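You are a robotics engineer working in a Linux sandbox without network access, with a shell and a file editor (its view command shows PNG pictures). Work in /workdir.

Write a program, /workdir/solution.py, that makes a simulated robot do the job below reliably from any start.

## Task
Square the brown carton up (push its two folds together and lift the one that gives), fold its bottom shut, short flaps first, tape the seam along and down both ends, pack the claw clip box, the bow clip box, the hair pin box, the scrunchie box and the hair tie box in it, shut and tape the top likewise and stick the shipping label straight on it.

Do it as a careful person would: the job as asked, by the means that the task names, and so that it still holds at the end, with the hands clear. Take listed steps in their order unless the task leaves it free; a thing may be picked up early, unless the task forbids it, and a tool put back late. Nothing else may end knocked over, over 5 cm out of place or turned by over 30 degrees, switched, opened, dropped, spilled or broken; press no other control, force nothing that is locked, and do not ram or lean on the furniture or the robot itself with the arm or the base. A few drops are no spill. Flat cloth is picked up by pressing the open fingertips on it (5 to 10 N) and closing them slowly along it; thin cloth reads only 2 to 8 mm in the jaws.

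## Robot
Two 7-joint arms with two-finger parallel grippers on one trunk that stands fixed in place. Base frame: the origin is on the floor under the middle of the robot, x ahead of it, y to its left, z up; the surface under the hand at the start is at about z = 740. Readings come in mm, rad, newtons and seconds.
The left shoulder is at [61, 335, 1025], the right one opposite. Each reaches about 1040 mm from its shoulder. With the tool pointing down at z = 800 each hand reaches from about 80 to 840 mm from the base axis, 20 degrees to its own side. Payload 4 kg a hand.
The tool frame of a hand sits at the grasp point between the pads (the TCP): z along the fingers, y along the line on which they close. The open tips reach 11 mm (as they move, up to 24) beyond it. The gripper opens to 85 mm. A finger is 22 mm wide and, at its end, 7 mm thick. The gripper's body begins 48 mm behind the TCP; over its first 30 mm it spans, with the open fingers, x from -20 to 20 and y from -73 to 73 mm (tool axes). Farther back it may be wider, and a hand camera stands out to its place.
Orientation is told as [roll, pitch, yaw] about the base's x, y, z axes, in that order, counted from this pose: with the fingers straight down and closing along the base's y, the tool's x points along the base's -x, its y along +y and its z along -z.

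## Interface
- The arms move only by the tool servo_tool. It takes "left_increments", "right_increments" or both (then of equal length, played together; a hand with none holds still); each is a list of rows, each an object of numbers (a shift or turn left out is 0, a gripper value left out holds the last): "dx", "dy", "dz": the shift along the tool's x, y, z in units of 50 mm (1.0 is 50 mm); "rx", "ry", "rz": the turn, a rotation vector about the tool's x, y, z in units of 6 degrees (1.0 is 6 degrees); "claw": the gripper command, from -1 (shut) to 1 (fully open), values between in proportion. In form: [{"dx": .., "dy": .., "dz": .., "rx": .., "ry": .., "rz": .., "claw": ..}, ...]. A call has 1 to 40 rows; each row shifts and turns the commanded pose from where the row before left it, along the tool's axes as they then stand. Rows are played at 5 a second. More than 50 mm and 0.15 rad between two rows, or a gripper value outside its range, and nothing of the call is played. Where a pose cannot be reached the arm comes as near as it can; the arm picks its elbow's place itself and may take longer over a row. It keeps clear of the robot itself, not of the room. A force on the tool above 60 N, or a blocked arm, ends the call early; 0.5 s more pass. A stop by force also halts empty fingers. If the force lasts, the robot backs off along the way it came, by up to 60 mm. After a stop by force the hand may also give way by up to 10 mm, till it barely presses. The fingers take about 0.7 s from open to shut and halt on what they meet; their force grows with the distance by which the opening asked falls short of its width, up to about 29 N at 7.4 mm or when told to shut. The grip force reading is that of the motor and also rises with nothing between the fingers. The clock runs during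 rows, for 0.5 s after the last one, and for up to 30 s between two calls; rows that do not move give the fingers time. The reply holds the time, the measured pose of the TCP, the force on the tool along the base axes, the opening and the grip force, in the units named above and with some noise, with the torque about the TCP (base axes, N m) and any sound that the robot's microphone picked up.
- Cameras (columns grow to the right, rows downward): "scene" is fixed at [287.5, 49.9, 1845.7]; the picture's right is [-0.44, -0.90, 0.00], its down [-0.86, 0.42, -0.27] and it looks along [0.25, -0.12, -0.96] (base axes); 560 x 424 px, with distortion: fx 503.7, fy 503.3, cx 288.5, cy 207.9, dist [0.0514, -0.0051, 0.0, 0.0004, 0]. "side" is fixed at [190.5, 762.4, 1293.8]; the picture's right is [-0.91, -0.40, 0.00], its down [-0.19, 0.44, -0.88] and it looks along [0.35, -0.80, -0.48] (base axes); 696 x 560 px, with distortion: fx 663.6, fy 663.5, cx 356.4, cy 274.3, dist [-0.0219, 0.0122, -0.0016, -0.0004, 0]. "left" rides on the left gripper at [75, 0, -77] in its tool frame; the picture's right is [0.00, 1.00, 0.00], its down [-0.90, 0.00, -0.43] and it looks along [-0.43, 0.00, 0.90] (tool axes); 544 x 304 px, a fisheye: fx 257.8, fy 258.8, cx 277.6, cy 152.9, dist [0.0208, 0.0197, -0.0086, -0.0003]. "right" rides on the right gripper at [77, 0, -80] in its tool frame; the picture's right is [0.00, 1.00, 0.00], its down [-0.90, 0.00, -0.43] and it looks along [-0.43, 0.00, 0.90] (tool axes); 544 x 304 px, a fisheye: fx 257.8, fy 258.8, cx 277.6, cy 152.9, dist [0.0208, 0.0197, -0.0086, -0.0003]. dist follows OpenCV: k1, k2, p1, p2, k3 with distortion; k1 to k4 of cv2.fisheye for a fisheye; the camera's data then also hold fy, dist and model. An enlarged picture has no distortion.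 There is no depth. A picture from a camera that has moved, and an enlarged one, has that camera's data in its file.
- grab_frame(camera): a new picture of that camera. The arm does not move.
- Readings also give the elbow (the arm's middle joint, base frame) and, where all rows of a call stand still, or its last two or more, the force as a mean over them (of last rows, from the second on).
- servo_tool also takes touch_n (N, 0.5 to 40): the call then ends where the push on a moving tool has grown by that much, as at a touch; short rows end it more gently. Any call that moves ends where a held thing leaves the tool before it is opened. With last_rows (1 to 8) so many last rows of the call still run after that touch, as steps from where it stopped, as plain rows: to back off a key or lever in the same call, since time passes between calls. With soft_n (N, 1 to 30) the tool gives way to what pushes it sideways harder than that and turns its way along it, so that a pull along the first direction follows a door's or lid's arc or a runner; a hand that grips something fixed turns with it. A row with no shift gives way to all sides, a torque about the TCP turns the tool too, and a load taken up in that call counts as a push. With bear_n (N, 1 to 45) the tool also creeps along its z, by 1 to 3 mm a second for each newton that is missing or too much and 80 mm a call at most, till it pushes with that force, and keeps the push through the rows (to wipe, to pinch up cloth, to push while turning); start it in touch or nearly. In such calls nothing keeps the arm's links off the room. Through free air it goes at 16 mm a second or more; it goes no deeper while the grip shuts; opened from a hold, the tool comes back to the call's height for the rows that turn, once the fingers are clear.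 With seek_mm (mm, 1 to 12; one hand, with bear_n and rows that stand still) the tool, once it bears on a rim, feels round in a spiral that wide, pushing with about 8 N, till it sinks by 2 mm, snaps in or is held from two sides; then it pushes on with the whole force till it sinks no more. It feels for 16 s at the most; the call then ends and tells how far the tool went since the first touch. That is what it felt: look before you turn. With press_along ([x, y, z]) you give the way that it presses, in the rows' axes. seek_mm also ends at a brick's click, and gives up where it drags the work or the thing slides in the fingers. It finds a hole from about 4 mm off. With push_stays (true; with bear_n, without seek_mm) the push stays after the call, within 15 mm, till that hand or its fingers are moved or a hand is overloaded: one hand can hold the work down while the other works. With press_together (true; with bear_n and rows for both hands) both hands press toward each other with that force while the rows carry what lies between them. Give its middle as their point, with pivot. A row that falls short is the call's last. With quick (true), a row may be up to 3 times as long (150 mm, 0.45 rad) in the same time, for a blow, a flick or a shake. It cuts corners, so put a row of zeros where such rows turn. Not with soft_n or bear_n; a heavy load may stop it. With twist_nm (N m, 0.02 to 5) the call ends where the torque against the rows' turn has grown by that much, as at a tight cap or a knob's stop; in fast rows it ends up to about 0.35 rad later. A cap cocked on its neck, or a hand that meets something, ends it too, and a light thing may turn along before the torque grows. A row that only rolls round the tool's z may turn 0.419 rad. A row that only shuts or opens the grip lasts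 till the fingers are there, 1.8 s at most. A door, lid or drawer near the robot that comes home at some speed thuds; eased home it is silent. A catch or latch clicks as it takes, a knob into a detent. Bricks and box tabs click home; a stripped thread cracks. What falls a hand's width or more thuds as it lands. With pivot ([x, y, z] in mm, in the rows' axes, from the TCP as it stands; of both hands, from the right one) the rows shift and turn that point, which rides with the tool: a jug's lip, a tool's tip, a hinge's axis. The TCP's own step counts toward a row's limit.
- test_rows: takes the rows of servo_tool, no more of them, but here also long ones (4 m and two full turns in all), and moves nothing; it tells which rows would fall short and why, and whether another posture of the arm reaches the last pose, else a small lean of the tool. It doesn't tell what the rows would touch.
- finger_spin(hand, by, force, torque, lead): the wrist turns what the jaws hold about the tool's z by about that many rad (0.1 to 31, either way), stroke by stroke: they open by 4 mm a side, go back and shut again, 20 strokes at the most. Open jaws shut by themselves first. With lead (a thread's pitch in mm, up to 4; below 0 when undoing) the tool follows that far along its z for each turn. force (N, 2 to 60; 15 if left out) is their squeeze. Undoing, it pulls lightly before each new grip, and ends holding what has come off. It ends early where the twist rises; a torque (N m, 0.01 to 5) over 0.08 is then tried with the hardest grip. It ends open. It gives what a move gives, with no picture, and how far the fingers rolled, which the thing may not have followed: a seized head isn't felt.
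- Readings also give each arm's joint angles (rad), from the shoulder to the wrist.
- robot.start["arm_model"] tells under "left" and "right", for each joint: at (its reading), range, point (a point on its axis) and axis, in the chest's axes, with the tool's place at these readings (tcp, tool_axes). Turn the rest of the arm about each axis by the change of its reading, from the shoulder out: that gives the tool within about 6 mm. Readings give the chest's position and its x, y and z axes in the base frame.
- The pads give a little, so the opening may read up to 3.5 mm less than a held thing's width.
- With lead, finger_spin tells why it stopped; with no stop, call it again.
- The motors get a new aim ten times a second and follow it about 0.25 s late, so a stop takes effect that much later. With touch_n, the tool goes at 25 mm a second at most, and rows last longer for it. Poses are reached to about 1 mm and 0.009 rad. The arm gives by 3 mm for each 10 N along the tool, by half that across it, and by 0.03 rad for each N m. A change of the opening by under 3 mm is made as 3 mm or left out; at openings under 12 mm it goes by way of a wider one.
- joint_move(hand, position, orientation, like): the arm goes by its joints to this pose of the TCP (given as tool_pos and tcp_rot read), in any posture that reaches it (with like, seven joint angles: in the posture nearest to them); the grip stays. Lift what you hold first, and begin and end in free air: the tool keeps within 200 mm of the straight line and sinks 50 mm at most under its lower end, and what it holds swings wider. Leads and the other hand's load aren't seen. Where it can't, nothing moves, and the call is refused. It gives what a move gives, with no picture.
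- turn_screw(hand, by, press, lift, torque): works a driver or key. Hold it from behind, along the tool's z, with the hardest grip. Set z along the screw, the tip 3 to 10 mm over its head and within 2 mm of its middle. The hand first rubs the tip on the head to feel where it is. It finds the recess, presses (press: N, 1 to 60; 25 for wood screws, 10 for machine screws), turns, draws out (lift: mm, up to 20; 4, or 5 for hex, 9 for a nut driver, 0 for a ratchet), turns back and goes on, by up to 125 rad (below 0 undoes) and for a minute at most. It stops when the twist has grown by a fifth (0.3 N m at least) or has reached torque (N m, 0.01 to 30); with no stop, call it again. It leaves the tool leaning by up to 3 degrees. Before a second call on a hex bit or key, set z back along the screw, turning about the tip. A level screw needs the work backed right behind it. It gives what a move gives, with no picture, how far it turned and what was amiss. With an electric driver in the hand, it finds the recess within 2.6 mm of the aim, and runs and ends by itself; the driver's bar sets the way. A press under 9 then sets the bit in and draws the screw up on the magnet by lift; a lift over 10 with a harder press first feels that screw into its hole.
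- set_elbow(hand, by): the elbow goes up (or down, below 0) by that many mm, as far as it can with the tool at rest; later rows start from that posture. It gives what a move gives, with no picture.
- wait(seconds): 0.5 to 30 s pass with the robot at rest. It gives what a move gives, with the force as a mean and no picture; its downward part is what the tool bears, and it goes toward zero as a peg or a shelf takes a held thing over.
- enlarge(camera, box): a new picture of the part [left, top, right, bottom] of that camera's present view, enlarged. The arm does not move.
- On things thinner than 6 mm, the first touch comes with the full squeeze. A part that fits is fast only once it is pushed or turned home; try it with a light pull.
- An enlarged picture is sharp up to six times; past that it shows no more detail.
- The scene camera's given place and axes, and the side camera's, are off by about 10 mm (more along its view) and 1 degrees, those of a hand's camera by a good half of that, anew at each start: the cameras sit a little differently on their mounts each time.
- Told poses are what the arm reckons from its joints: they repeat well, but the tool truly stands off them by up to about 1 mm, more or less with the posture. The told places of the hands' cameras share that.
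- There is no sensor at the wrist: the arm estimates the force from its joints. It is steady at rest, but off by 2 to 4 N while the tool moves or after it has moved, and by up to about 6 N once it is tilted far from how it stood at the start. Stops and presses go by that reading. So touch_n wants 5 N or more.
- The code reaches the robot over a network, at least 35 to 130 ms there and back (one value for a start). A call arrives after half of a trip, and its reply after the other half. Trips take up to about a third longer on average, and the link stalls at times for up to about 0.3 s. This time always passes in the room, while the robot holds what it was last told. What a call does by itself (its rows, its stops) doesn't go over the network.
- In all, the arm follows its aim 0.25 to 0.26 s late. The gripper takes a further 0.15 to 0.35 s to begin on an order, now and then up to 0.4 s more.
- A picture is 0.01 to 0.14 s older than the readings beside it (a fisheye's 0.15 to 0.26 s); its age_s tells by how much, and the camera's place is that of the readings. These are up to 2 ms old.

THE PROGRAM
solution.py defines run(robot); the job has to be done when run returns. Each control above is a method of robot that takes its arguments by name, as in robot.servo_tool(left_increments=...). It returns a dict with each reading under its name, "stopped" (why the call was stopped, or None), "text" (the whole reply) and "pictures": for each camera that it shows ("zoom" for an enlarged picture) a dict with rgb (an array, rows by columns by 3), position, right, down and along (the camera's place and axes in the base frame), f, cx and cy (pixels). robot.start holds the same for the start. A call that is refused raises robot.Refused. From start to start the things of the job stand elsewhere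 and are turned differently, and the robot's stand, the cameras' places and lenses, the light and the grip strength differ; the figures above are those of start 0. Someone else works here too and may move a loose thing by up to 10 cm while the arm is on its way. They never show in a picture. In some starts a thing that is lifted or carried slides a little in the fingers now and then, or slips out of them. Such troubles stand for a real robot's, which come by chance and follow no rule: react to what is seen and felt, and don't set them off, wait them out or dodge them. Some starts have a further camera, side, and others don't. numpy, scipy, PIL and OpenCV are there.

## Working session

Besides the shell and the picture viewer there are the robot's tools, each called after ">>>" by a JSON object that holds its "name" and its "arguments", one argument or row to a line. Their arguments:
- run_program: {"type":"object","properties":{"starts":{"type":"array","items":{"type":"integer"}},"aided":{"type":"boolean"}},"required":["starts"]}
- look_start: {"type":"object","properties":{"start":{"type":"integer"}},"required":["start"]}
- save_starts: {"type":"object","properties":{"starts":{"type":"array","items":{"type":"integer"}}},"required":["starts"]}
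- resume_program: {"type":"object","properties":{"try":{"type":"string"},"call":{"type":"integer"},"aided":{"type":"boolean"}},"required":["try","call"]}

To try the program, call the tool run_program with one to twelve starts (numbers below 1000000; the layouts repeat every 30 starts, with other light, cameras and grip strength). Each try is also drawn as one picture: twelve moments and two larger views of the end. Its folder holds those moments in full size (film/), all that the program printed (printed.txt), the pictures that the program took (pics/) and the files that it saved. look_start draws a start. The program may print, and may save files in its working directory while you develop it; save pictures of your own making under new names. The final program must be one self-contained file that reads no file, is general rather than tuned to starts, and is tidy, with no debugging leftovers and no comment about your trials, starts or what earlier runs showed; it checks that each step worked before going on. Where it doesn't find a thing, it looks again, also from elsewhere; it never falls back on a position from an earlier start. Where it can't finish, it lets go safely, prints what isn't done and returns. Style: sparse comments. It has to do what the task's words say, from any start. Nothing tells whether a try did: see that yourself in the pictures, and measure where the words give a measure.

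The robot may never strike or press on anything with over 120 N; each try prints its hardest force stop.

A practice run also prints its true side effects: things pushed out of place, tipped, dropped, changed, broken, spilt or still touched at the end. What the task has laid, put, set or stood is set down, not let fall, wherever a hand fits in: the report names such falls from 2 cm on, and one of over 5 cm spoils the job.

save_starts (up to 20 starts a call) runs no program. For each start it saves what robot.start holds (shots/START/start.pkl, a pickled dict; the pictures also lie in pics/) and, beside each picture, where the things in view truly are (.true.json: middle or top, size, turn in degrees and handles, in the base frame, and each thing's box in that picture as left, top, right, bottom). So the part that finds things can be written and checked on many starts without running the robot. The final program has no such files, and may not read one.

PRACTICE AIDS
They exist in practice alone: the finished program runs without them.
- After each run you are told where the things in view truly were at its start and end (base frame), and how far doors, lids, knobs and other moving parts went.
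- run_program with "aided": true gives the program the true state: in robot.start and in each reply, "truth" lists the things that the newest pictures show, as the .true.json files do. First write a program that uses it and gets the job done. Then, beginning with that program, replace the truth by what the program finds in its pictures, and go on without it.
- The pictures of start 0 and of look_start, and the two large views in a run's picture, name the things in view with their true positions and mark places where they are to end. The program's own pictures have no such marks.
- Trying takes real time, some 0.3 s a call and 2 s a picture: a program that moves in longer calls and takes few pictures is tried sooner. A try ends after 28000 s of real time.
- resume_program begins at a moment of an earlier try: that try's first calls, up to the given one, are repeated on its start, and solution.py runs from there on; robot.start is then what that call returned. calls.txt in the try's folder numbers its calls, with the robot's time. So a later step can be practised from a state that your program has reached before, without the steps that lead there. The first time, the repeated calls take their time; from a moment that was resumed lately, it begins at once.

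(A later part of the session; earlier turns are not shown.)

>>> {"name": "run_program", "arguments": {
  "starts": [70,71,72,73,74,75,76,77],
  "aided": true
}}

```text
start 70: the program ran to its end; ended at 1689 s after 829 calls; force stops 0; side effects: none; picture: runs/061_start70/film.png
truly, at the start (base frame, mm): brown carton middle [471.0, 47.0, 742.0], turned -99.0 degrees; claw clip box middle [464.0, -434.0, 761.0], turned 78.0 degrees; brown carton inside top [432.0, 54.0, 818.0], turned -99.0 degrees; bow clip box middle [489.0, -339.0, 757.0], turned 73.0 degrees; hair pin box middle [529.0, -454.0, 754.0], turned 74.0 degrees; scrunchie box middle [591.0, -358.0, 761.0], turned 80.0 degrees; hair tie box middle [591.0, -467.0, 758.0], turned 77.0 degrees; shipping label middle [502.0, 423.0, 815.0], turned -105.0 degrees; brown carton left wall middle [476.0, 77.0, 748.0], turned to 2.0 degrees (shut 90.0, open 0.0); brown carton left bottom flap middle [397.0, 90.0, 748.0], turned to 0.0 degrees (shut 90.0, open 0.0); brown carton front bottom flap middle [389.0, 61.0, 742.0], turned to 0.0 degrees (shut 90.0, open 0.0); brown carton left top flap middle [555.0, 64.0, 748.0], turned to 0.0 degrees (shut 90.0, open 0.0); brown carton front top flap middle [554.0, 34.0, 742.0], turned to 0.0 degrees (shut 90.0, open 0.0); brown carton back wall middle [447.0, -101.0, 751.0], turned to 178.0 degrees (shut 90.0, open 0.0); brown carton back bottom flap middle [365.0, -87.0, 751.0], turned to 0.0 degrees (shut 90.0, open 0.0); brown carton back top flap middle [530.0, -114.0, 751.0], turned to 0.0 degrees (shut 90.0, open 0.0)
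truly, at the end (base frame, mm): brown carton middle [554.0, -117.0, 787.0], turned -136.0 degrees; claw clip box middle [518.0, -84.0, 761.0], turned 134.0 degrees; brown carton inside top [501.0, -62.0, 748.0], turned -136.0 degrees; bow clip box middle [519.0, -84.0, 790.0], turned 133.0 degrees; hair pin box middle [473.0, -37.0, 757.0], turned 44.0 degrees; scrunchie box middle [471.0, -32.0, 784.0], turned -46.0 degrees; hair tie box middle [506.0, -70.0, 817.0], turned 134.0 degrees; shipping label middle [471.0, -34.0, 835.0], turned -47.0 degrees; blue tape gun middle [475.0, 245.0, 769.0], turned 2.0 degrees; label feeder middle [535.0, 414.0, 793.0], turned -105.0 degrees; white order tray middle [539.0, -403.0, 747.0], turned 76.0 degrees; brown carton right top flap middle [451.0, -109.0, 828.0], turned to 92.3 degrees (shut 90.0, open 0.0); brown carton right wall middle [423.0, -136.0, 787.0], turned to 89.4 degrees (shut 90.0, open 0.0); brown carton front top flap middle [528.0, -90.0, 833.0], turned to 89.8 degrees (shut 90.0, open 0.0)
truly, parts that move: brown carton left wall turns from 90 (shut) to 0 (open) degrees: 2 at the start, 2 to 90.3 on the way, 89.4 at the end; brown carton left bottom flap turns from 90 (shut) to 0 (open) degrees: 0 at the start, 0 to 158.4 on the way, 89.7 at the end; brown carton front bottom flap turns from 90 (shut) to 0 (open) degrees: 0 at the start, 0 to 90.4 on the way, 90 at the end; brown carton left top flap turns from 90 (shut) to 0 (open) degrees: 0 at the start, 0 to 153.6 on the way, 93 at the end; brown carton front top flap turns from 90 (shut) to 0 (open) degrees: 0 at the start, -52.2 to 89.8 on the way, 89.8 at the end; brown carton back wall turns from 90 (shut) to 0 (open) degrees: 178 at the start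, 48.3 to 178 on the way, 90.6 at the end; brown carton back bottom flap turns from 90 (shut) to 0 (open) degrees: 0 at the start, 0 to 90.3 on the way, 90 at the end; brown carton back top flap turns from 90 (shut) to 0 (open) degrees: 0 at the start, -60.7 to 89.9 on the way, 89.8 at the end
RESULT 2074 s real, 3 troubles: pack: the scrunchie box is not where it was; tape_seam: the left arm has no clear way; tape_seam: the tape does not run along the seam and down both ends

start 71: the program ran to its end; ended at 755 s after 378 calls; force stops 0; side effects: ct gun on the floor; picture: runs/061_start71/film.png
truly, at the start (base frame, mm): brown carton middle [595.0, 143.0, 742.0], turned -88.0 degrees; claw clip box middle [673.0, -412.0, 761.0], turned 175.0 degrees; brown carton inside top [555.0, 141.0, 818.0], turned -88.0 degrees; bow clip box middle [576.0, -398.0, 757.0], turned 170.0 degrees; hair pin box middle [686.0, -345.0, 754.0], turned 171.0 degrees; scrunchie box middle [583.0, -294.0, 761.0], turned 177.0 degrees; hair tie box middle [691.0, -281.0, 758.0], turned 174.0 degrees; shipping label middle [651.0, 509.0, 815.0], turned -104.0 degrees; brown carton left bottom flap middle [514.0, 170.0, 748.0], turned to 0.0 degrees (shut 90.0, open 0.0); brown carton front bottom flap middle [511.0, 140.0, 742.0], turned to 0.0 degrees (shut 90.0, open 0.0); brown carton left wall middle [594.0, 173.0, 748.0], turned to 2.0 degrees (shut 90.0, open 0.0); blue tape gun middle [616.0, 334.0, 769.0], turned -1.0 degrees; brown carton left top flap middle [674.0, 175.0, 748.0], turned to 0.0 degrees (shut 90.0, open 0.0); brown carton back bottom flap middle [515.0, -10.0, 751.0], turned to 0.0 degrees (shut 90.0, open 0.0); white order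 tray middle [634.0, -341.0, 747.0], turned 173.0 degrees; brown carton front top flap middle [679.0, 145.0, 742.0], turned to 0.0 degrees (shut 90.0, open 0.0)
truly, at the end (base frame, mm): brown carton middle [479.0, 60.0, 861.0], turned -134.0 degrees; claw clip box middle [673.0, -412.0, 761.0], turned 175.0 degrees; brown carton inside top [535.0, 7.0, 901.0], turned -134.0 degrees; bow clip box middle [576.0, -398.0, 757.0], turned 170.0 degrees; hair pin box middle [686.0, -345.0, 754.0], turned 171.0 degrees; scrunchie box middle [583.0, -294.0, 761.0], turned 177.0 degrees; hair tie box middle [691.0, -281.0, 758.0], turned 174.0 degrees; shipping label middle [651.0, 509.0, 815.0], turned -104.0 degrees; brown carton front bottom flap middle [501.0, 40.0, 931.0], turned to 51.4 degrees (shut 90.0, open 0.0); brown carton right bottom flap middle [488.0, -43.0, 899.0], turned to 96.1 degrees (shut 90.0, open 0.0); brown carton right wall middle [461.0, -70.0, 861.0], turned to 89.9 degrees (shut 90.0, open 0.0); brown carton left bottom flap middle [582.0, 57.0, 905.0], turned to 87.1 degrees (shut 90.0, open 0.0); brown carton back bottom flap middle [569.0, -25.0, 931.0], turned to 50.6 degrees (shut 90.0, open 0.0); brown carton left wall middle [609.0, 85.0, 861.0], turned to 89.9 degrees (shut 90.0, open 0.0); brown carton back wall middle [591.0, -46.0, 861.0], turned to 90.1 degrees (shut 90.0, open 0.0); brown carton right top flap middle [461.0, -70.0, 782.0], turned to -0.0 degrees (shut 90.0, open 0.0)
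truly, parts that move: brown carton left bottom flap turns from 90 (shut) to 0 (open) degrees: 0 at the start, 0 to 144 on the way, 87.1 at the end; brown carton front bottom flap turns from 90 (shut) to 0 (open) degrees: 0 at the start, 0 to 87.6 on the way, 51.4 at the end; brown carton left wall turns from 90 (shut) to 0 (open) degrees: 2 at the start, 2 to 90.5 on the way, 89.9 at the end; brown carton left top flap turns from 90 (shut) to 0 (open) degrees: 0 at the start, 0 to 0 on the way, -0 at the end; brown carton back bottom flap turns from 90 (shut) to 0 (open) degrees: 0 at the start, 0 to 88.4 on the way, 50.6 at the end; brown carton front top flap turns from 90 (shut) to 0 (open) degrees: 0 at the start, 0 to 1.9 on the way, 1.2 at the end; brown carton back wall turns from 90 (shut) to 0 (open) degrees: 178 at the start, 47.8 to 178 on the way, 90.1 at the end; brown carton back top flap turns from 90 (shut) to 0 (open) degrees: 0 at the start, -0.2 to 0.7 on the way, 0.4 at the end
Not done: tape the bottom, stand it upright, spread the top flaps, pack the claw clip box, pack the bow clip box, pack the hair pin box, pack the scrunchie box, pack the hair tie box, fold the short top flaps, fold the long top flaps, tape the top, stick the label on, clear the hands
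RESULT 815 s real, 5 troubles: tape_seam: left hand out of reach, approached as far as the arm can: r; tape_seam: the tape gun is not plainly seen; tape_seam: the tape gun is not plainly seen; tape_seam: the tape gun is not plainly seen

start 72: the program ran to its end; ended at 905 s after 422 calls; force stops 0; side effects: ct gun on the floor; picture: runs/061_start72/film.png
truly, at the start (base frame, mm): brown carton middle [541.0, -48.0, 742.0], turned -82.0 degrees; claw clip box middle [607.0, -433.0, 761.0], turned -95.0 degrees; brown carton inside top [502.0, -54.0, 818.0], turned -82.0 degrees; bow clip box middle [593.0, -530.0, 757.0], turned -100.0 degrees; hair pin box middle [540.0, -420.0, 754.0], turned -99.0 degrees; scrunchie box middle [489.0, -523.0, 761.0], turned -93.0 degrees; hair tie box middle [476.0, -415.0, 758.0], turned -96.0 degrees; shipping label middle [614.0, 347.0, 815.0], turned -97.0 degrees; white order tray middle [536.0, -472.0, 747.0], turned -97.0 degrees; brown carton left wall middle [537.0, -18.0, 748.0], turned to 2.0 degrees (shut 90.0, open 0.0); blue tape gun middle [534.0, 199.0, 769.0], turned 0.0 degrees; brown carton left top flap middle [616.0, -7.0, 748.0], turned to 0.0 degrees (shut 90.0, open 0.0); brown carton left bottom flap middle [457.0, -30.0, 748.0], turned to 0.0 degrees (shut 90.0, open 0.0); brown carton front top flap middle [624.0, -36.0, 742.0], turned to 0.0 degrees (shut 90.0, open 0.0); brown carton front bottom flap middle [458.0, -60.0, 742.0], turned to 0.0 degrees (shut 90.0, open 0.0); brown carton right bottom flap middle [487.0, -238.0, 744.0], turned to -0.0 degrees (shut 90.0, open 0.0)
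truly, at the end (base frame, mm): brown carton middle [423.0, -81.0, 861.0], turned -120.0 degrees; claw clip box middle [607.0, -433.0, 761.0], turned -95.0 degrees; brown carton inside top [489.0, -120.0, 901.0], turned -120.0 degrees; bow clip box middle [593.0, -530.0, 757.0], turned -100.0 degrees; hair pin box middle [540.0, -420.0, 754.0], turned -99.0 degrees; scrunchie box middle [489.0, -523.0, 761.0], turned -93.0 degrees; hair tie box middle [476.0, -415.0, 758.0], turned -96.0 degrees; shipping label middle [614.0, 347.0, 815.0], turned -97.0 degrees; brown carton right bottom flap middle [455.0, -180.0, 903.0], turned to 90.0 degrees (shut 90.0, open 0.0); brown carton right wall middle [436.0, -213.0, 861.0], turned to 89.5 degrees (shut 90.0, open 0.0); brown carton back bottom flap middle [522.0, -140.0, 907.0], turned to 89.7 degrees (shut 90.0, open 0.0); brown carton front bottom flap middle [456.0, -101.0, 907.0], turned to 90.3 degrees (shut 90.0, open 0.0); brown carton back wall middle [555.0, -159.0, 861.0], turned to 90.5 degrees (shut 90.0, open 0.0); brown carton right top flap middle [436.0, -212.0, 782.0], turned to 0.6 degrees (shut 90.0, open 0.0); white order tray middle [536.0, -472.0, 747.0], turned -97.0 degrees; label feeder middle [648.0, 343.0, 793.0], turned -97.0 degrees
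truly, parts that move: brown carton left wall turns from 90 (shut) to 0 (open) degrees: 2 at the start, 2 to 90.9 on the way, 89.5 at the end; brown carton left top flap turns from 90 (shut) to 0 (open) degrees: 0 at the start, 0 to 0 on the way, 0 at the end; brown carton left bottom flap turns from 90 (shut) to 0 (open) degrees: 0 at the start, 0 to 158.5 on the way, 95.7 at the end; brown carton front top flap turns from 90 (shut) to 0 (open) degrees: 0 at the start, 0 to 0.8 on the way, 0.8 at the end; brown carton front bottom flap turns from 90 (shut) to 0 (open) degrees: 0 at the start, 0 to 90.5 on the way, 90.3 at the end; brown carton right bottom flap turns from 90 (shut) to 0 (open) degrees: -0 at the start, -0 to 140 on the way, 90 at the end; brown carton back bottom flap turns from 90 (shut) to 0 (open) degrees: 0 at the start, 0 to 89.8 on the way, 89.7 at the end; brown carton right wall turns from 90 (shut) to 0 (open) degrees: 2 at the start, 2 to 132.1 on the way, 89.5 at the end
Not done: tape the bottom, stand it upright, spread the top flaps, pack the claw clip box, pack the bow clip box, pack the hair pin box, pack the scrunchie box, pack the hair tie box, fold the short top flaps, fold the long top flaps, tape the top, stick the label on, clear the hands
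RESULT 1052 s real, 5 troubles: tape_seam: the tape was not cut; tape_seam: left hand out of reach, approached as far as the arm can: r; tape_seam: the tape gun is not plainly seen; tape_seam: the tape gun is not plainly seen

start 73: the program ran to its end; ended at 1698 s after 830 calls; force stops 0; side effects: none; picture: runs/061_start73/film.png
truly, at the start (base frame, mm): brown carton middle [440.0, 16.0, 742.0], turned -98.0 degrees; claw clip box middle [645.0, -408.0, 761.0], turned -163.0 degrees; brown carton inside top [401.0, 21.0, 818.0], turned -98.0 degrees; bow clip box middle [550.0, -431.0, 757.0], turned -168.0 degrees; hair pin box middle [632.0, -341.0, 754.0], turned -167.0 degrees; scrunchie box middle [518.0, -331.0, 761.0], turned -161.0 degrees; hair tie box middle [614.0, -280.0, 758.0], turned -164.0 degrees; shipping label middle [477.0, 453.0, 815.0], turned -103.0 degrees; brown carton left top flap middle [523.0, 34.0, 748.0], turned to 0.0 degrees (shut 90.0, open 0.0); brown carton front top flap middle [523.0, 4.0, 742.0], turned to 0.0 degrees (shut 90.0, open 0.0); brown carton left wall middle [444.0, 46.0, 748.0], turned to 2.0 degrees (shut 90.0, open 0.0); blue tape gun middle [483.0, 262.0, 769.0], turned -15.0 degrees; carton leaflet middle [776.0, 54.0, 873.0], turned -86.0 degrees; white order tray middle [582.0, -356.0, 747.0], turned -165.0 degrees; brown carton left bottom flap middle [365.0, 57.0, 748.0], turned to 0.0 degrees (shut 90.0, open 0.0); brown carton front bottom flap middle [357.0, 28.0, 742.0], turned to 0.0 degrees (shut 90.0, open 0.0)
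truly, at the end (base frame, mm): brown carton middle [537.0, -97.0, 788.0], turned -132.0 degrees; claw clip box middle [499.0, -67.0, 761.0], turned -42.0 degrees; brown carton inside top [480.0, -46.0, 748.0], turned -132.0 degrees; bow clip box middle [501.0, -69.0, 791.0], turned -42.0 degrees; hair pin box middle [450.0, -25.0, 757.0], turned 48.0 degrees; scrunchie box middle [445.0, -19.0, 784.0], turned 138.0 degrees; hair tie box middle [482.0, -50.0, 817.0], turned -42.0 degrees; shipping label middle [431.0, -2.0, 835.0], turned -17.0 degrees; blue tape gun middle [479.0, 261.0, 769.0], turned -15.0 degrees; label feeder middle [510.0, 446.0, 793.0], turned -103.0 degrees; brown carton right top flap middle [431.0, -98.0, 827.0], turned to 92.9 degrees (shut 90.0, open 0.0); white order tray middle [582.0, -356.0, 747.0], turned -165.0 degrees; brown carton right wall middle [407.0, -127.0, 787.0], turned to 88.4 degrees (shut 90.0, open 0.0); brown carton front top flap middle [508.0, -72.0, 833.0], turned to 89.9 degrees (shut 90.0, open 0.0); brown carton left top flap middle [525.0, 3.0, 827.0], turned to 93.7 degrees (shut 90.0, open 0.0); brown carton back top flap middle [448.0, -23.0, 833.0], turned to 90.1 degrees (shut 90.0, open 0.0)
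truly, parts that move: brown carton left top flap turns from 90 (shut) to 0 (open) degrees: 0 at the start, 0 to 154.5 on the way, 93.7 at the end; brown carton front top flap turns from 90 (shut) to 0 (open) degrees: 0 at the start, -47.6 to 89.9 on the way, 89.9 at the end; brown carton left wall turns from 90 (shut) to 0 (open) degrees: 2 at the start, 2 to 91.5 on the way, 88.4 at the end; brown carton left bottom flap turns from 90 (shut) to 0 (open) degrees: 0 at the start, 0 to 158.5 on the way, 89.7 at the end; brown carton front bottom flap turns from 90 (shut) to 0 (open) degrees: 0 at the start, 0 to 90.6 on the way, 90 at the end; brown carton back top flap turns from 90 (shut) to 0 (open) degrees: 0 at the start, -59 to 90.4 on the way, 90.1 at the end; brown carton right wall turns from 90 (shut) to 0 (open) degrees: 2 at the start, 2 to 131.3 on the way, 88.4 at the end; brown carton right top flap turns from 90 (shut) to 0 (open) degrees: -0 at the start, -0 to 153.2 on the way, 92.9 at the end
The label sits askew.
RESULT 2093 s real, 3 troubles: tape_seam: the left arm has no clear way; pack: the carton is not where it was; pack: the carton is not where it was

start 74: the program ran to its end; ended at 914 s after 446 calls; force stops 0; side effects: none; picture: runs/061_start74/film.png
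truly, at the start (base frame, mm): brown carton middle [505.0, 66.0, 742.0], turned -123.0 degrees; claw clip box middle [682.0, -422.0, 761.0], turned -130.0 degrees; brown carton inside top [472.0, 88.0, 818.0], turned -123.0 degrees; bow clip box middle [615.0, -493.0, 757.0], turned -135.0 degrees; hair pin box middle [635.0, -373.0, 754.0], turned -134.0 degrees; scrunchie box middle [534.0, -427.0, 761.0], turned -128.0 degrees; hair tie box middle [586.0, -331.0, 758.0], turned -131.0 degrees; shipping label middle [534.0, 466.0, 815.0], turned -80.0 degrees; brown carton left wall middle [522.0, 91.0, 748.0], turned to 2.0 degrees (shut 90.0, open 0.0); brown carton left bottom flap middle [455.0, 135.0, 748.0], turned to 0.0 degrees (shut 90.0, open 0.0); brown carton left top flap middle [589.0, 48.0, 748.0], turned to 0.0 degrees (shut 90.0, open 0.0); brown carton front bottom flap middle [435.0, 112.0, 742.0], turned to 0.0 degrees (shut 90.0, open 0.0); white order tray middle [601.0, -413.0, 747.0], turned -132.0 degrees; blue tape gun middle [532.0, 293.0, 769.0], turned -3.0 degrees; brown carton front top flap middle [576.0, 20.0, 742.0], turned to 0.0 degrees (shut 90.0, open 0.0); brown carton back wall middle [424.0, -60.0, 751.0], turned to 178.0 degrees (shut 90.0, open 0.0)
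truly, at the end (base frame, mm): brown carton middle [453.0, 14.0, 861.0], turned -132.0 degrees; claw clip box middle [682.0, -422.0, 761.0], turned -130.0 degrees; brown carton inside top [510.0, -37.0, 901.0], turned -132.0 degrees; bow clip box middle [615.0, -493.0, 757.0], turned -135.0 degrees; hair pin box middle [635.0, -373.0, 754.0], turned -134.0 degrees; scrunchie box middle [534.0, -427.0, 761.0], turned -128.0 degrees; hair tie box middle [586.0, -332.0, 758.0], turned -131.0 degrees; shipping label middle [534.0, 466.0, 815.0], turned -80.0 degrees; brown carton right bottom flap middle [463.0, -92.0, 900.0], turned to 94.9 degrees (shut 90.0, open 0.0); brown carton right wall middle [437.0, -119.0, 861.0], turned to 87.6 degrees (shut 90.0, open 0.0); brown carton back bottom flap middle [535.0, -68.0, 907.0], turned to 90.1 degrees (shut 90.0, open 0.0); label feeder middle [568.0, 472.0, 793.0], turned -80.0 degrees; brown carton left bottom flap middle [553.0, 13.0, 903.0], turned to 90.0 degrees (shut 90.0, open 0.0); brown carton front bottom flap middle [481.0, -12.0, 907.0], turned to 90.3 degrees (shut 90.0, open 0.0); brown carton back wall middle [564.0, -93.0, 861.0], turned to 92.4 degrees (shut 90.0, open 0.0); white order tray middle [601.0, -413.0, 747.0], turned -132.0 degrees
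truly, parts that move: brown carton left wall turns from 90 (shut) to 0 (open) degrees: 2 at the start, 2 to 90.3 on the way, 87.6 at the end; brown carton left bottom flap turns from 90 (shut) to 0 (open) degrees: 0 at the start, 0 to 147.6 on the way, 90 at the end; brown carton left top flap turns from 90 (shut) to 0 (open) degrees: 0 at the start, 0 to 0 on the way, -0 at the end; brown carton front bottom flap turns from 90 (shut) to 0 (open) degrees: 0 at the start, 0 to 90.3 on the way, 90.3 at the end; brown carton front top flap turns from 90 (shut) to 0 (open) degrees: 0 at the start, 0 to 1.7 on the way, 0.9 at the end; brown carton back wall turns from 90 (shut) to 0 (open) degrees: 178 at the start, 49.3 to 178 on the way, 92.4 at the end; brown carton back bottom flap turns from 90 (shut) to 0 (open) degrees: 0 at the start, 0 to 90.2 on the way, 90.1 at the end; brown carton right top flap turns from 90 (shut) to 0 (open) degrees: -0 at the start, -0 to -0 on the way, -0 at the end
Not done: tape the bottom, stand it upright, spread the top flaps, pack the claw clip box, pack the bow clip box, pack the hair pin box, pack the scrunchie box, pack the hair tie box, fold the short top flaps, fold the long top flaps, tape the top, stick the label on, clear the hands
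RESULT 1105 s real, 5 troubles: tape_seam: the left arm has no clear way; tape_seam: the left arm has no clear way; tape_seam: the tape was not cut; tape_seam: left hand out of reach, approached as far as the arm can: r

start 75: the program ran to its end; ended at 1504 s after 680 calls; force stops 0; side effects: none; picture: runs/061_start75/film.png
truly, at the start (base frame, mm): brown carton middle [444.0, -99.0, 742.0], turned -100.0 degrees; claw clip box middle [323.0, -484.0, 761.0], turned 43.0 degrees; brown carton inside top [405.0, -92.0, 818.0], turned -100.0 degrees; bow clip box middle [399.0, -421.0, 757.0], turned 38.0 degrees; hair pin box middle [364.0, -538.0, 754.0], turned 39.0 degrees; scrunchie box middle [471.0, -497.0, 761.0], turned 45.0 degrees; hair tie box middle [407.0, -585.0, 758.0], turned 42.0 degrees; shipping label middle [437.0, 361.0, 815.0], turned -93.0 degrees; brown carton left bottom flap middle [371.0, -56.0, 748.0], turned to 0.0 degrees (shut 90.0, open 0.0); brown carton left wall middle [449.0, -69.0, 748.0], turned to 2.0 degrees (shut 90.0, open 0.0); brown carton front bottom flap middle [362.0, -85.0, 742.0], turned to 0.0 degrees (shut 90.0, open 0.0); white order tray middle [402.0, -503.0, 747.0], turned 41.0 degrees; brown carton left top flap middle [528.0, -82.0, 748.0], turned to 0.0 degrees (shut 90.0, open 0.0); brown carton front top flap middle [527.0, -113.0, 742.0], turned to 0.0 degrees (shut 90.0, open 0.0); blue tape gun middle [419.0, 201.0, 769.0], turned 9.0 degrees; brown carton back bottom flap middle [337.0, -233.0, 751.0], turned to 0.0 degrees (shut 90.0, open 0.0)
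truly, at the end (base frame, mm): brown carton middle [549.0, -166.0, 788.0], turned -124.0 degrees; claw clip box middle [509.0, -141.0, 761.0], turned 146.0 degrees; brown carton inside top [486.0, -122.0, 748.0], turned -124.0 degrees; bow clip box middle [510.0, -143.0, 790.0], turned 146.0 degrees; hair pin box middle [449.0, -103.0, 757.0], turned -123.0 degrees; scrunchie box middle [451.0, -103.0, 784.0], turned 56.0 degrees; hair tie box middle [489.0, -128.0, 817.0], turned 147.0 degrees; shipping label middle [451.0, -110.0, 835.0], turned -34.0 degrees; label feeder middle [471.0, 360.0, 793.0], turned -93.0 degrees; brown carton right top flap middle [444.0, -181.0, 828.0], turned to 92.0 degrees (shut 90.0, open 0.0); blue tape gun middle [409.0, 193.0, 769.0], turned 10.0 degrees; brown carton right wall middle [424.0, -213.0, 787.0], turned to 87.5 degrees (shut 90.0, open 0.0); white order tray middle [402.0, -503.0, 747.0], turned 41.0 degrees; brown carton front top flap middle [518.0, -144.0, 833.0], turned to 90.1 degrees (shut 90.0, open 0.0); brown carton back top flap middle [450.0, -106.0, 833.0], turned to 90.2 degrees (shut 90.0, open 0.0); brown carton right bottom flap middle [444.0, -181.0, 746.0], turned to 89.7 degrees (shut 90.0, open 0.0)
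truly, parts that move: brown carton left bottom flap turns from 90 (shut) to 0 (open) degrees: 0 at the start, 0 to 144.9 on the way, 89.7 at the end; brown carton left wall turns from 90 (shut) to 0 (open) degrees: 2 at the start, 2 to 90.3 on the way, 87.5 at the end; brown carton front bottom flap turns from 90 (shut) to 0 (open) degrees: 0 at the start, 0 to 90.3 on the way, 90 at the end; brown carton left top flap turns from 90 (shut) to 0 (open) degrees: 0 at the start, 0 to 152.7 on the way, 92.6 at the end; brown carton front top flap turns from 90 (shut) to 0 (open) degrees: 0 at the start, -50.6 to 90.2 on the way, 90.1 at the end; brown carton back bottom flap turns from 90 (shut) to 0 (open) degrees: 0 at the start, 0 to 90.3 on the way, 89.9 at the end; brown carton back wall turns from 90 (shut) to 0 (open) degrees: 178 at the start, 48.2 to 178 on the way, 92.5 at the end; brown carton right wall turns from 90 (shut) to 0 (open) degrees: 2 at the start, 2 to 131.8 on the way, 87.5 at the end
RESULT 1896 s real, 1 troubles: pack: the scrunchie box is not where it was

start 76: the program ran to its end; ended at 1672 s after 837 calls; force stops 0; side effects: none; picture: runs/061_start76/film.png
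truly, at the start (base frame, mm): brown carton middle [525.0, 92.0, 742.0], turned -81.0 degrees; claw clip box middle [407.0, -312.0, 761.0], turned 13.0 degrees; brown carton inside top [486.0, 85.0, 818.0], turned -81.0 degrees; bow clip box middle [503.0, -295.0, 757.0], turned 8.0 degrees; hair pin box middle [416.0, -380.0, 754.0], turned 9.0 degrees; scrunchie box middle [529.0, -396.0, 761.0], turned 15.0 degrees; hair tie box middle [430.0, -442.0, 758.0], turned 12.0 degrees; shipping label middle [555.0, 476.0, 815.0], turned -110.0 degrees; brown carton left wall middle [520.0, 121.0, 748.0], turned to 2.0 degrees (shut 90.0, open 0.0); brown carton left top flap middle [599.0, 134.0, 748.0], turned to 0.0 degrees (shut 90.0, open 0.0); brown carton left bottom flap middle [441.0, 109.0, 748.0], turned to 0.0 degrees (shut 90.0, open 0.0); brown carton front top flap middle [608.0, 105.0, 742.0], turned to 0.0 degrees (shut 90.0, open 0.0); brown carton front bottom flap middle [442.0, 78.0, 742.0], turned to 0.0 degrees (shut 90.0, open 0.0); white order tray middle [466.0, -368.0, 747.0], turned 11.0 degrees; brown carton back wall middle [549.0, -56.0, 751.0], turned to 178.0 degrees (shut 90.0, open 0.0); blue tape gun middle [500.0, 301.0, 769.0], turned -1.0 degrees
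truly, at the end (base frame, mm): brown carton middle [544.0, -70.0, 788.0], turned -140.0 degrees; claw clip box middle [511.0, -35.0, 761.0], turned 130.0 degrees; brown carton inside top [494.0, -12.0, 748.0], turned -140.0 degrees; bow clip box middle [512.0, -36.0, 791.0], turned 131.0 degrees; hair pin box middle [468.0, 18.0, 757.0], turned -140.0 degrees; scrunchie box middle [465.0, 20.0, 784.0], turned 40.0 degrees; hair tie box middle [495.0, -16.0, 817.0], turned 130.0 degrees; shipping label middle [469.0, 14.0, 835.0], turned -50.0 degrees; blue tape gun middle [485.0, 298.0, 769.0], turned 0.0 degrees; white order tray middle [466.0, -368.0, 747.0], turned 11.0 degrees; label feeder middle [587.0, 464.0, 793.0], turned -110.0 degrees; brown carton back top flap middle [464.0, 14.0, 833.0], turned to 90.1 degrees (shut 90.0, open 0.0); brown carton right top flap middle [438.0, -57.0, 829.0], turned to 89.8 degrees (shut 90.0, open 0.0); brown carton left top flap middle [545.0, 30.0, 828.0], turned to 92.5 degrees (shut 90.0, open 0.0); brown carton back wall middle [440.0, 43.0, 787.0], turned to 92.3 degrees (shut 90.0, open 0.0); brown carton right wall middle [410.0, -83.0, 787.0], turned to 87.7 degrees (shut 90.0, open 0.0)
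truly, parts that move: brown carton left wall turns from 90 (shut) to 0 (open) degrees: 2 at the start, 2 to 91.9 on the way, 87.7 at the end; brown carton left top flap turns from 90 (shut) to 0 (open) degrees: 0 at the start, 0 to 152.6 on the way, 92.5 at the end; brown carton left bottom flap turns from 90 (shut) to 0 (open) degrees: 0 at the start, 0 to 144.8 on the way, 89.7 at the end; brown carton front top flap turns from 90 (shut) to 0 (open) degrees: 0 at the start, -58.6 to 89.8 on the way, 89.7 at the end; brown carton front bottom flap turns from 90 (shut) to 0 (open) degrees: 0 at the start, 0 to 90.3 on the way, 89.9 at the end; brown carton back wall turns from 90 (shut) to 0 (open) degrees: 178 at the start, 48.8 to 178 on the way, 92.3 at the end; brown carton back top flap turns from 90 (shut) to 0 (open) degrees: 0 at the start, -45.9 to 90.3 on the way, 90.1 at the end; brown carton back bottom flap turns from 90 (shut) to 0 (open) degrees: 0 at the start, 0 to 90 on the way, 89.9 at the end
RESULT 2151 s real, 2 troubles: tape_seam: the left arm has no clear way; tape_seam: the left arm has no clear way

start 77: the program ran to its end; ended at 690 s after 340 calls; force stops 1, the hardest at 66 N; side effects: none; picture: runs/061_start77/film.png
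truly, at the start (base frame, mm): claw clip box middle [603.0, -483.0, 761.0], turned 164.0 degrees; brown carton inside top [430.0, 9.0, 818.0], turned -84.0 degrees; bow clip box middle [511.0, -451.0, 757.0], turned 159.0 degrees; hair pin box middle [628.0, -420.0, 754.0], turned 160.0 degrees; scrunchie box middle [537.0, -350.0, 761.0], turned 166.0 degrees; hair tie box middle [646.0, -358.0, 758.0], turned 163.0 degrees; shipping label middle [484.0, 403.0, 815.0], turned -94.0 degrees; brown carton left wall middle [467.0, 43.0, 748.0], turned to 2.0 degrees (shut 90.0, open 0.0); brown carton left bottom flap middle [387.0, 35.0, 748.0], turned to 0.0 degrees (shut 90.0, open 0.0); brown carton left top flap middle [546.0, 50.0, 748.0], turned to 0.0 degrees (shut 90.0, open 0.0); brown carton front bottom flap middle [386.0, 4.0, 742.0], turned to 0.0 degrees (shut 90.0, open 0.0); brown carton front top flap middle [553.0, 21.0, 742.0], turned to 0.0 degrees (shut 90.0, open 0.0); blue tape gun middle [498.0, 236.0, 769.0], turned 4.0 degrees; white order tray middle [578.0, -406.0, 747.0], turned 162.0 degrees; brown carton back wall middle [484.0, -137.0, 751.0], turned to 178.0 degrees (shut 90.0, open 0.0); brown carton back bottom flap middle [401.0, -145.0, 751.0], turned to 0.0 degrees (shut 90.0, open 0.0)
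truly, at the end (base frame, mm): brown carton middle [494.0, -66.0, 861.0], turned -124.0 degrees; claw clip box middle [603.0, -483.0, 761.0], turned 164.0 degrees; brown carton inside top [558.0, -109.0, 901.0], turned -124.0 degrees; bow clip box middle [511.0, -451.0, 757.0], turned 159.0 degrees; hair pin box middle [628.0, -420.0, 754.0], turned 160.0 degrees; scrunchie box middle [537.0, -350.0, 761.0], turned 166.0 degrees; hair tie box middle [646.0, -358.0, 758.0], turned 163.0 degrees; shipping label middle [484.0, 403.0, 815.0], turned -94.0 degrees; brown carton right bottom flap middle [518.0, -170.0, 900.0], turned to 95.5 degrees (shut 90.0, open 0.0); brown carton right wall middle [496.0, -200.0, 861.0], turned to 87.4 degrees (shut 90.0, open 0.0); label feeder middle [518.0, 401.0, 793.0], turned -94.0 degrees; brown carton back bottom flap middle [592.0, -141.0, 930.0], turned to 52.7 degrees (shut 90.0, open 0.0); blue tape gun middle [500.0, 235.0, 769.0], turned 5.0 degrees; brown carton front bottom flap middle [519.0, -83.0, 930.0], turned to 52.6 degrees (shut 90.0, open 0.0); brown carton right top flap middle [495.0, -200.0, 782.0], turned to -0.0 degrees (shut 90.0, open 0.0); brown carton back wall middle [617.0, -158.0, 861.0], turned to 92.6 degrees (shut 90.0, open 0.0)
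truly, parts that move: brown carton left wall turns from 90 (shut) to 0 (open) degrees: 2 at the start, 2 to 90.4 on the way, 87.4 at the end; brown carton left bottom flap turns from 90 (shut) to 0 (open) degrees: 0 at the start, 0 to 146.8 on the way, 88.8 at the end; brown carton left top flap turns from 90 (shut) to 0 (open) degrees: 0 at the start, 0 to 1.1 on the way, 1.1 at the end; brown carton front bottom flap turns from 90 (shut) to 0 (open) degrees: 0 at the start, 0 to 89.9 on the way, 52.6 at the end; brown carton front top flap turns from 90 (shut) to 0 (open) degrees: 0 at the start, 0 to 1.2 on the way, 0.1 at the end; brown carton back wall turns from 90 (shut) to 0 (open) degrees: 178 at the start, 47.9 to 178 on the way, 92.6 at the end; brown carton back bottom flap turns from 90 (shut) to 0 (open) degrees: 0 at the start, 0 to 90.5 on the way, 52.7 at the end; brown carton right bottom flap turns from 90 (shut) to 0 (open) degrees: -0 at the start, -0 to 158 on the way, 95.5 at the end
Not done: tape the bottom, stand it upright, spread the top flaps, pack the claw clip box, pack the bow clip box, pack the hair pin box, pack the scrunchie box, pack the hair tie box, fold the short top flaps, fold the long top flaps, tape the top, stick the label on, clear the hands
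RESULT 815 s real, 5 troubles: tape_seam: the left arm has no clear way; tape_seam: the tape did not take; tape_seam: the left arm has no clear way; tape_seam: stopped (left hand): the force on the tool passed its limit
```

```bash
cd /workdir; for s in 71 72 74 77; do echo "== $s"; sed -n '/^#5/,$p' runs/061_start$s/log.txt | grep -v -E "confirm|see_carton|^Not|^RESULT" | sed 's/ l\[.*| c/ c/' | cut -c1-210 | head -24; done
```

```text
== 71
#5 tape the bottom t=509
    see_gun @38 [521,316,769] up [0,0,10] err [-1,-2,0] 0.6 tilt 0 [98]
take_gun t=537 c[478,62,861] y-135 t90
    stage right margin -5
hold_seam t=569 c[478,62,861] y-135 t90
    see_grip @41 38.8 [-197.3   30.     8. ] gap 22.0 true 40.5 195.8 6.6 []
run_tape t=580 c[479,62,861] y-134 t90
tape_seam: left hand out of reach, approached as far as the arm can: row 28 (row 28: the arm would meet the other arm; short by 3.0 mm and 0.0 rad)
take_gun t=639 c[479,60,861] y-134 t90
tape_seam: the tape gun is not plainly seen
put_gun_back t=656 c[479,60,861] y-134 t90
take_gun t=688 c[479,60,861] y-134 t90
tape_seam: the tape gun is not plainly seen
take_gun t=719 c[479,60,861] y-134 t90
tape_seam: the tape gun is not plainly seen
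take_gun t=750 c[479,60,861] y-134 t90
tape_seam: the tape gun is not plainly seen
== 72
#5 tape the bottom t=469
    see_gun @36 [439,182,769] up [0,0,10] err [-1,0,0] 0.3 tilt 0 [99]
take_gun t=499 c[420,-90,861] y-120 t90
    stage right margin -1
hold_seam t=526 c[420,-90,861] y-120 t90
    see_grip @39 35.2 [-191.2   30.    10.4] gap 22.0 true 37.9 190.6 6.4 []
run_tape t=590 c[415,-102,861] y-116 t90
tape_seam: the tape was not cut
put_gun_back t=628 c[417,-104,861] y-116 t90
    see_gun @41 [430,174,769] up [0,0,10] err [-1,1,0] 0.5 tilt 0 [98]
take_gun t=665 c[417,-104,861] y-116 t90
    stage right margin -13
hold_seam t=687 c[417,-104,861] y-116 t90
    see_grip @44 26.3 [-200.6   30.     5.8] gap 22.0 true 35.5 197.4 -4.8 []
run_tape t=691 c[418,-104,861] y-116 t90
tape_seam: left hand out of reach, approached as far as the arm can: row 7 (row 7: the arm would meet the other arm; short by 8.0 mm and 0.017 rad)
turn_carton t=773 c[423,-81,861] y-120 t90
take_gun t=812 c[423,-81,861] y-120 t90
tape_seam: the tape gun is not plainly seen
put_gun_back t=830 c[423,-81,861] y-120 t90
take_gun t=864 c[423,-81,861] y-120 t90
tape_seam: the tape gun is not plainly seen
take_gun t=900 c[423,-81,861] y-120 t90
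tape_seam: the tape gun is not plainly seen
== 74
#5 tape the bottom t=476
    see_gun @39 [436,278,769] up [0,0,10] err [-2,-3,0] 1.2 tilt 0 [98]
take_gun t=503 c[455,22,861] y-134 t90
run_tape t=513 c[455,22,861] y-134 t90
tape_seam: the left arm has no clear way
put_gun_back t=538 c[455,22,861] y-134 t90
    see_gun @42 [435,273,769] up [0,0,10] err [-1,-3,0] 1.0 tilt 0 [99]
take_gun t=569 c[455,22,861] y-134 t90
run_tape t=579 c[455,22,861] y-134 t90
tape_seam: the left arm has no clear way
put_gun_back t=600 c[455,22,861] y-134 t90
    see_gun @45 [430,275,769] up [0,0,10] err [-1,-3,0] 0.8 tilt 0 [99]
take_gun t=632 c[455,22,861] y-134 t90
    stage right margin 9
hold_seam t=664 c[456,22,861] y-134 t90
    see_grip @48 38.4 [-190.1   30.    11.1] gap 22.0 true 39.8 189.4 9.8 []
run_tape t=728 c[450,16,861] y-132 t90
tape_seam: the tape was not cut
put_gun_back t=761 c[453,13,861] y-132 t90
    see_gun @50 [424,276,769] up [0,0,10] err [-1,0,0] 0.9 tilt 0 [99]
take_gun t=796 c[453,13,861] y-132 t90
    stage right margin 10
hold_seam t=822 c[453,14,862] y-132 t90
    see_grip @53 49.3 [-204.7   30.     0.5] gap 22.0 true 48.6 205.0 2.6 []
== 77
#5 tape the bottom t=405
    see_gun @33 [405,210,769] up [0,0,10] err [-1,-2,0] 0.8 tilt 0 [99]
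take_gun t=431 c[440,1,861] y-131 t90
run_tape t=446 c[440,1,861] y-131 t90
tape_seam: the left arm has no clear way
put_gun_back t=472 c[440,1,861] y-131 t90
    see_gun @36 [403,207,769] up [0,0,10] err [-1,-2,0] 1.0 tilt 0 [99]
take_gun t=504 c[440,1,861] y-131 t90
hold_seam t=540 c[440,1,861] y-131 t90
    see_grip @39 30.3 [-190.4   30.    17.3] gap 22.0 true 37.2 190.0 7.7 []
run_tape t=556 c[441,1,861] y-131 t90
tape_seam: the tape did not take
    STOP stopped (right hand): the arm was blocked; the commanded pose is now the measure t=570 [-0.7, 0.1, -5.5] [2.0, 1.2, 2.2]
    set_elbow
    stage right margin -4
put_gun_back t=614 c[494,-66,861] y-124 t90
    set_elbow
tape_seam: the left arm has no clear way
    STOP stopped (left hand): the force on the tool passed its limit at 66 N (the reading t=660 [-9.8, 3.3, -0.8] [0.3, 1.3, 2.3]
tape_seam: stopped (left hand): the force on the tool passed its limit at 66 N (the readings are from after the stop); the commanded pose is now the measured one
tape_seam: the left arm has no clear way
```

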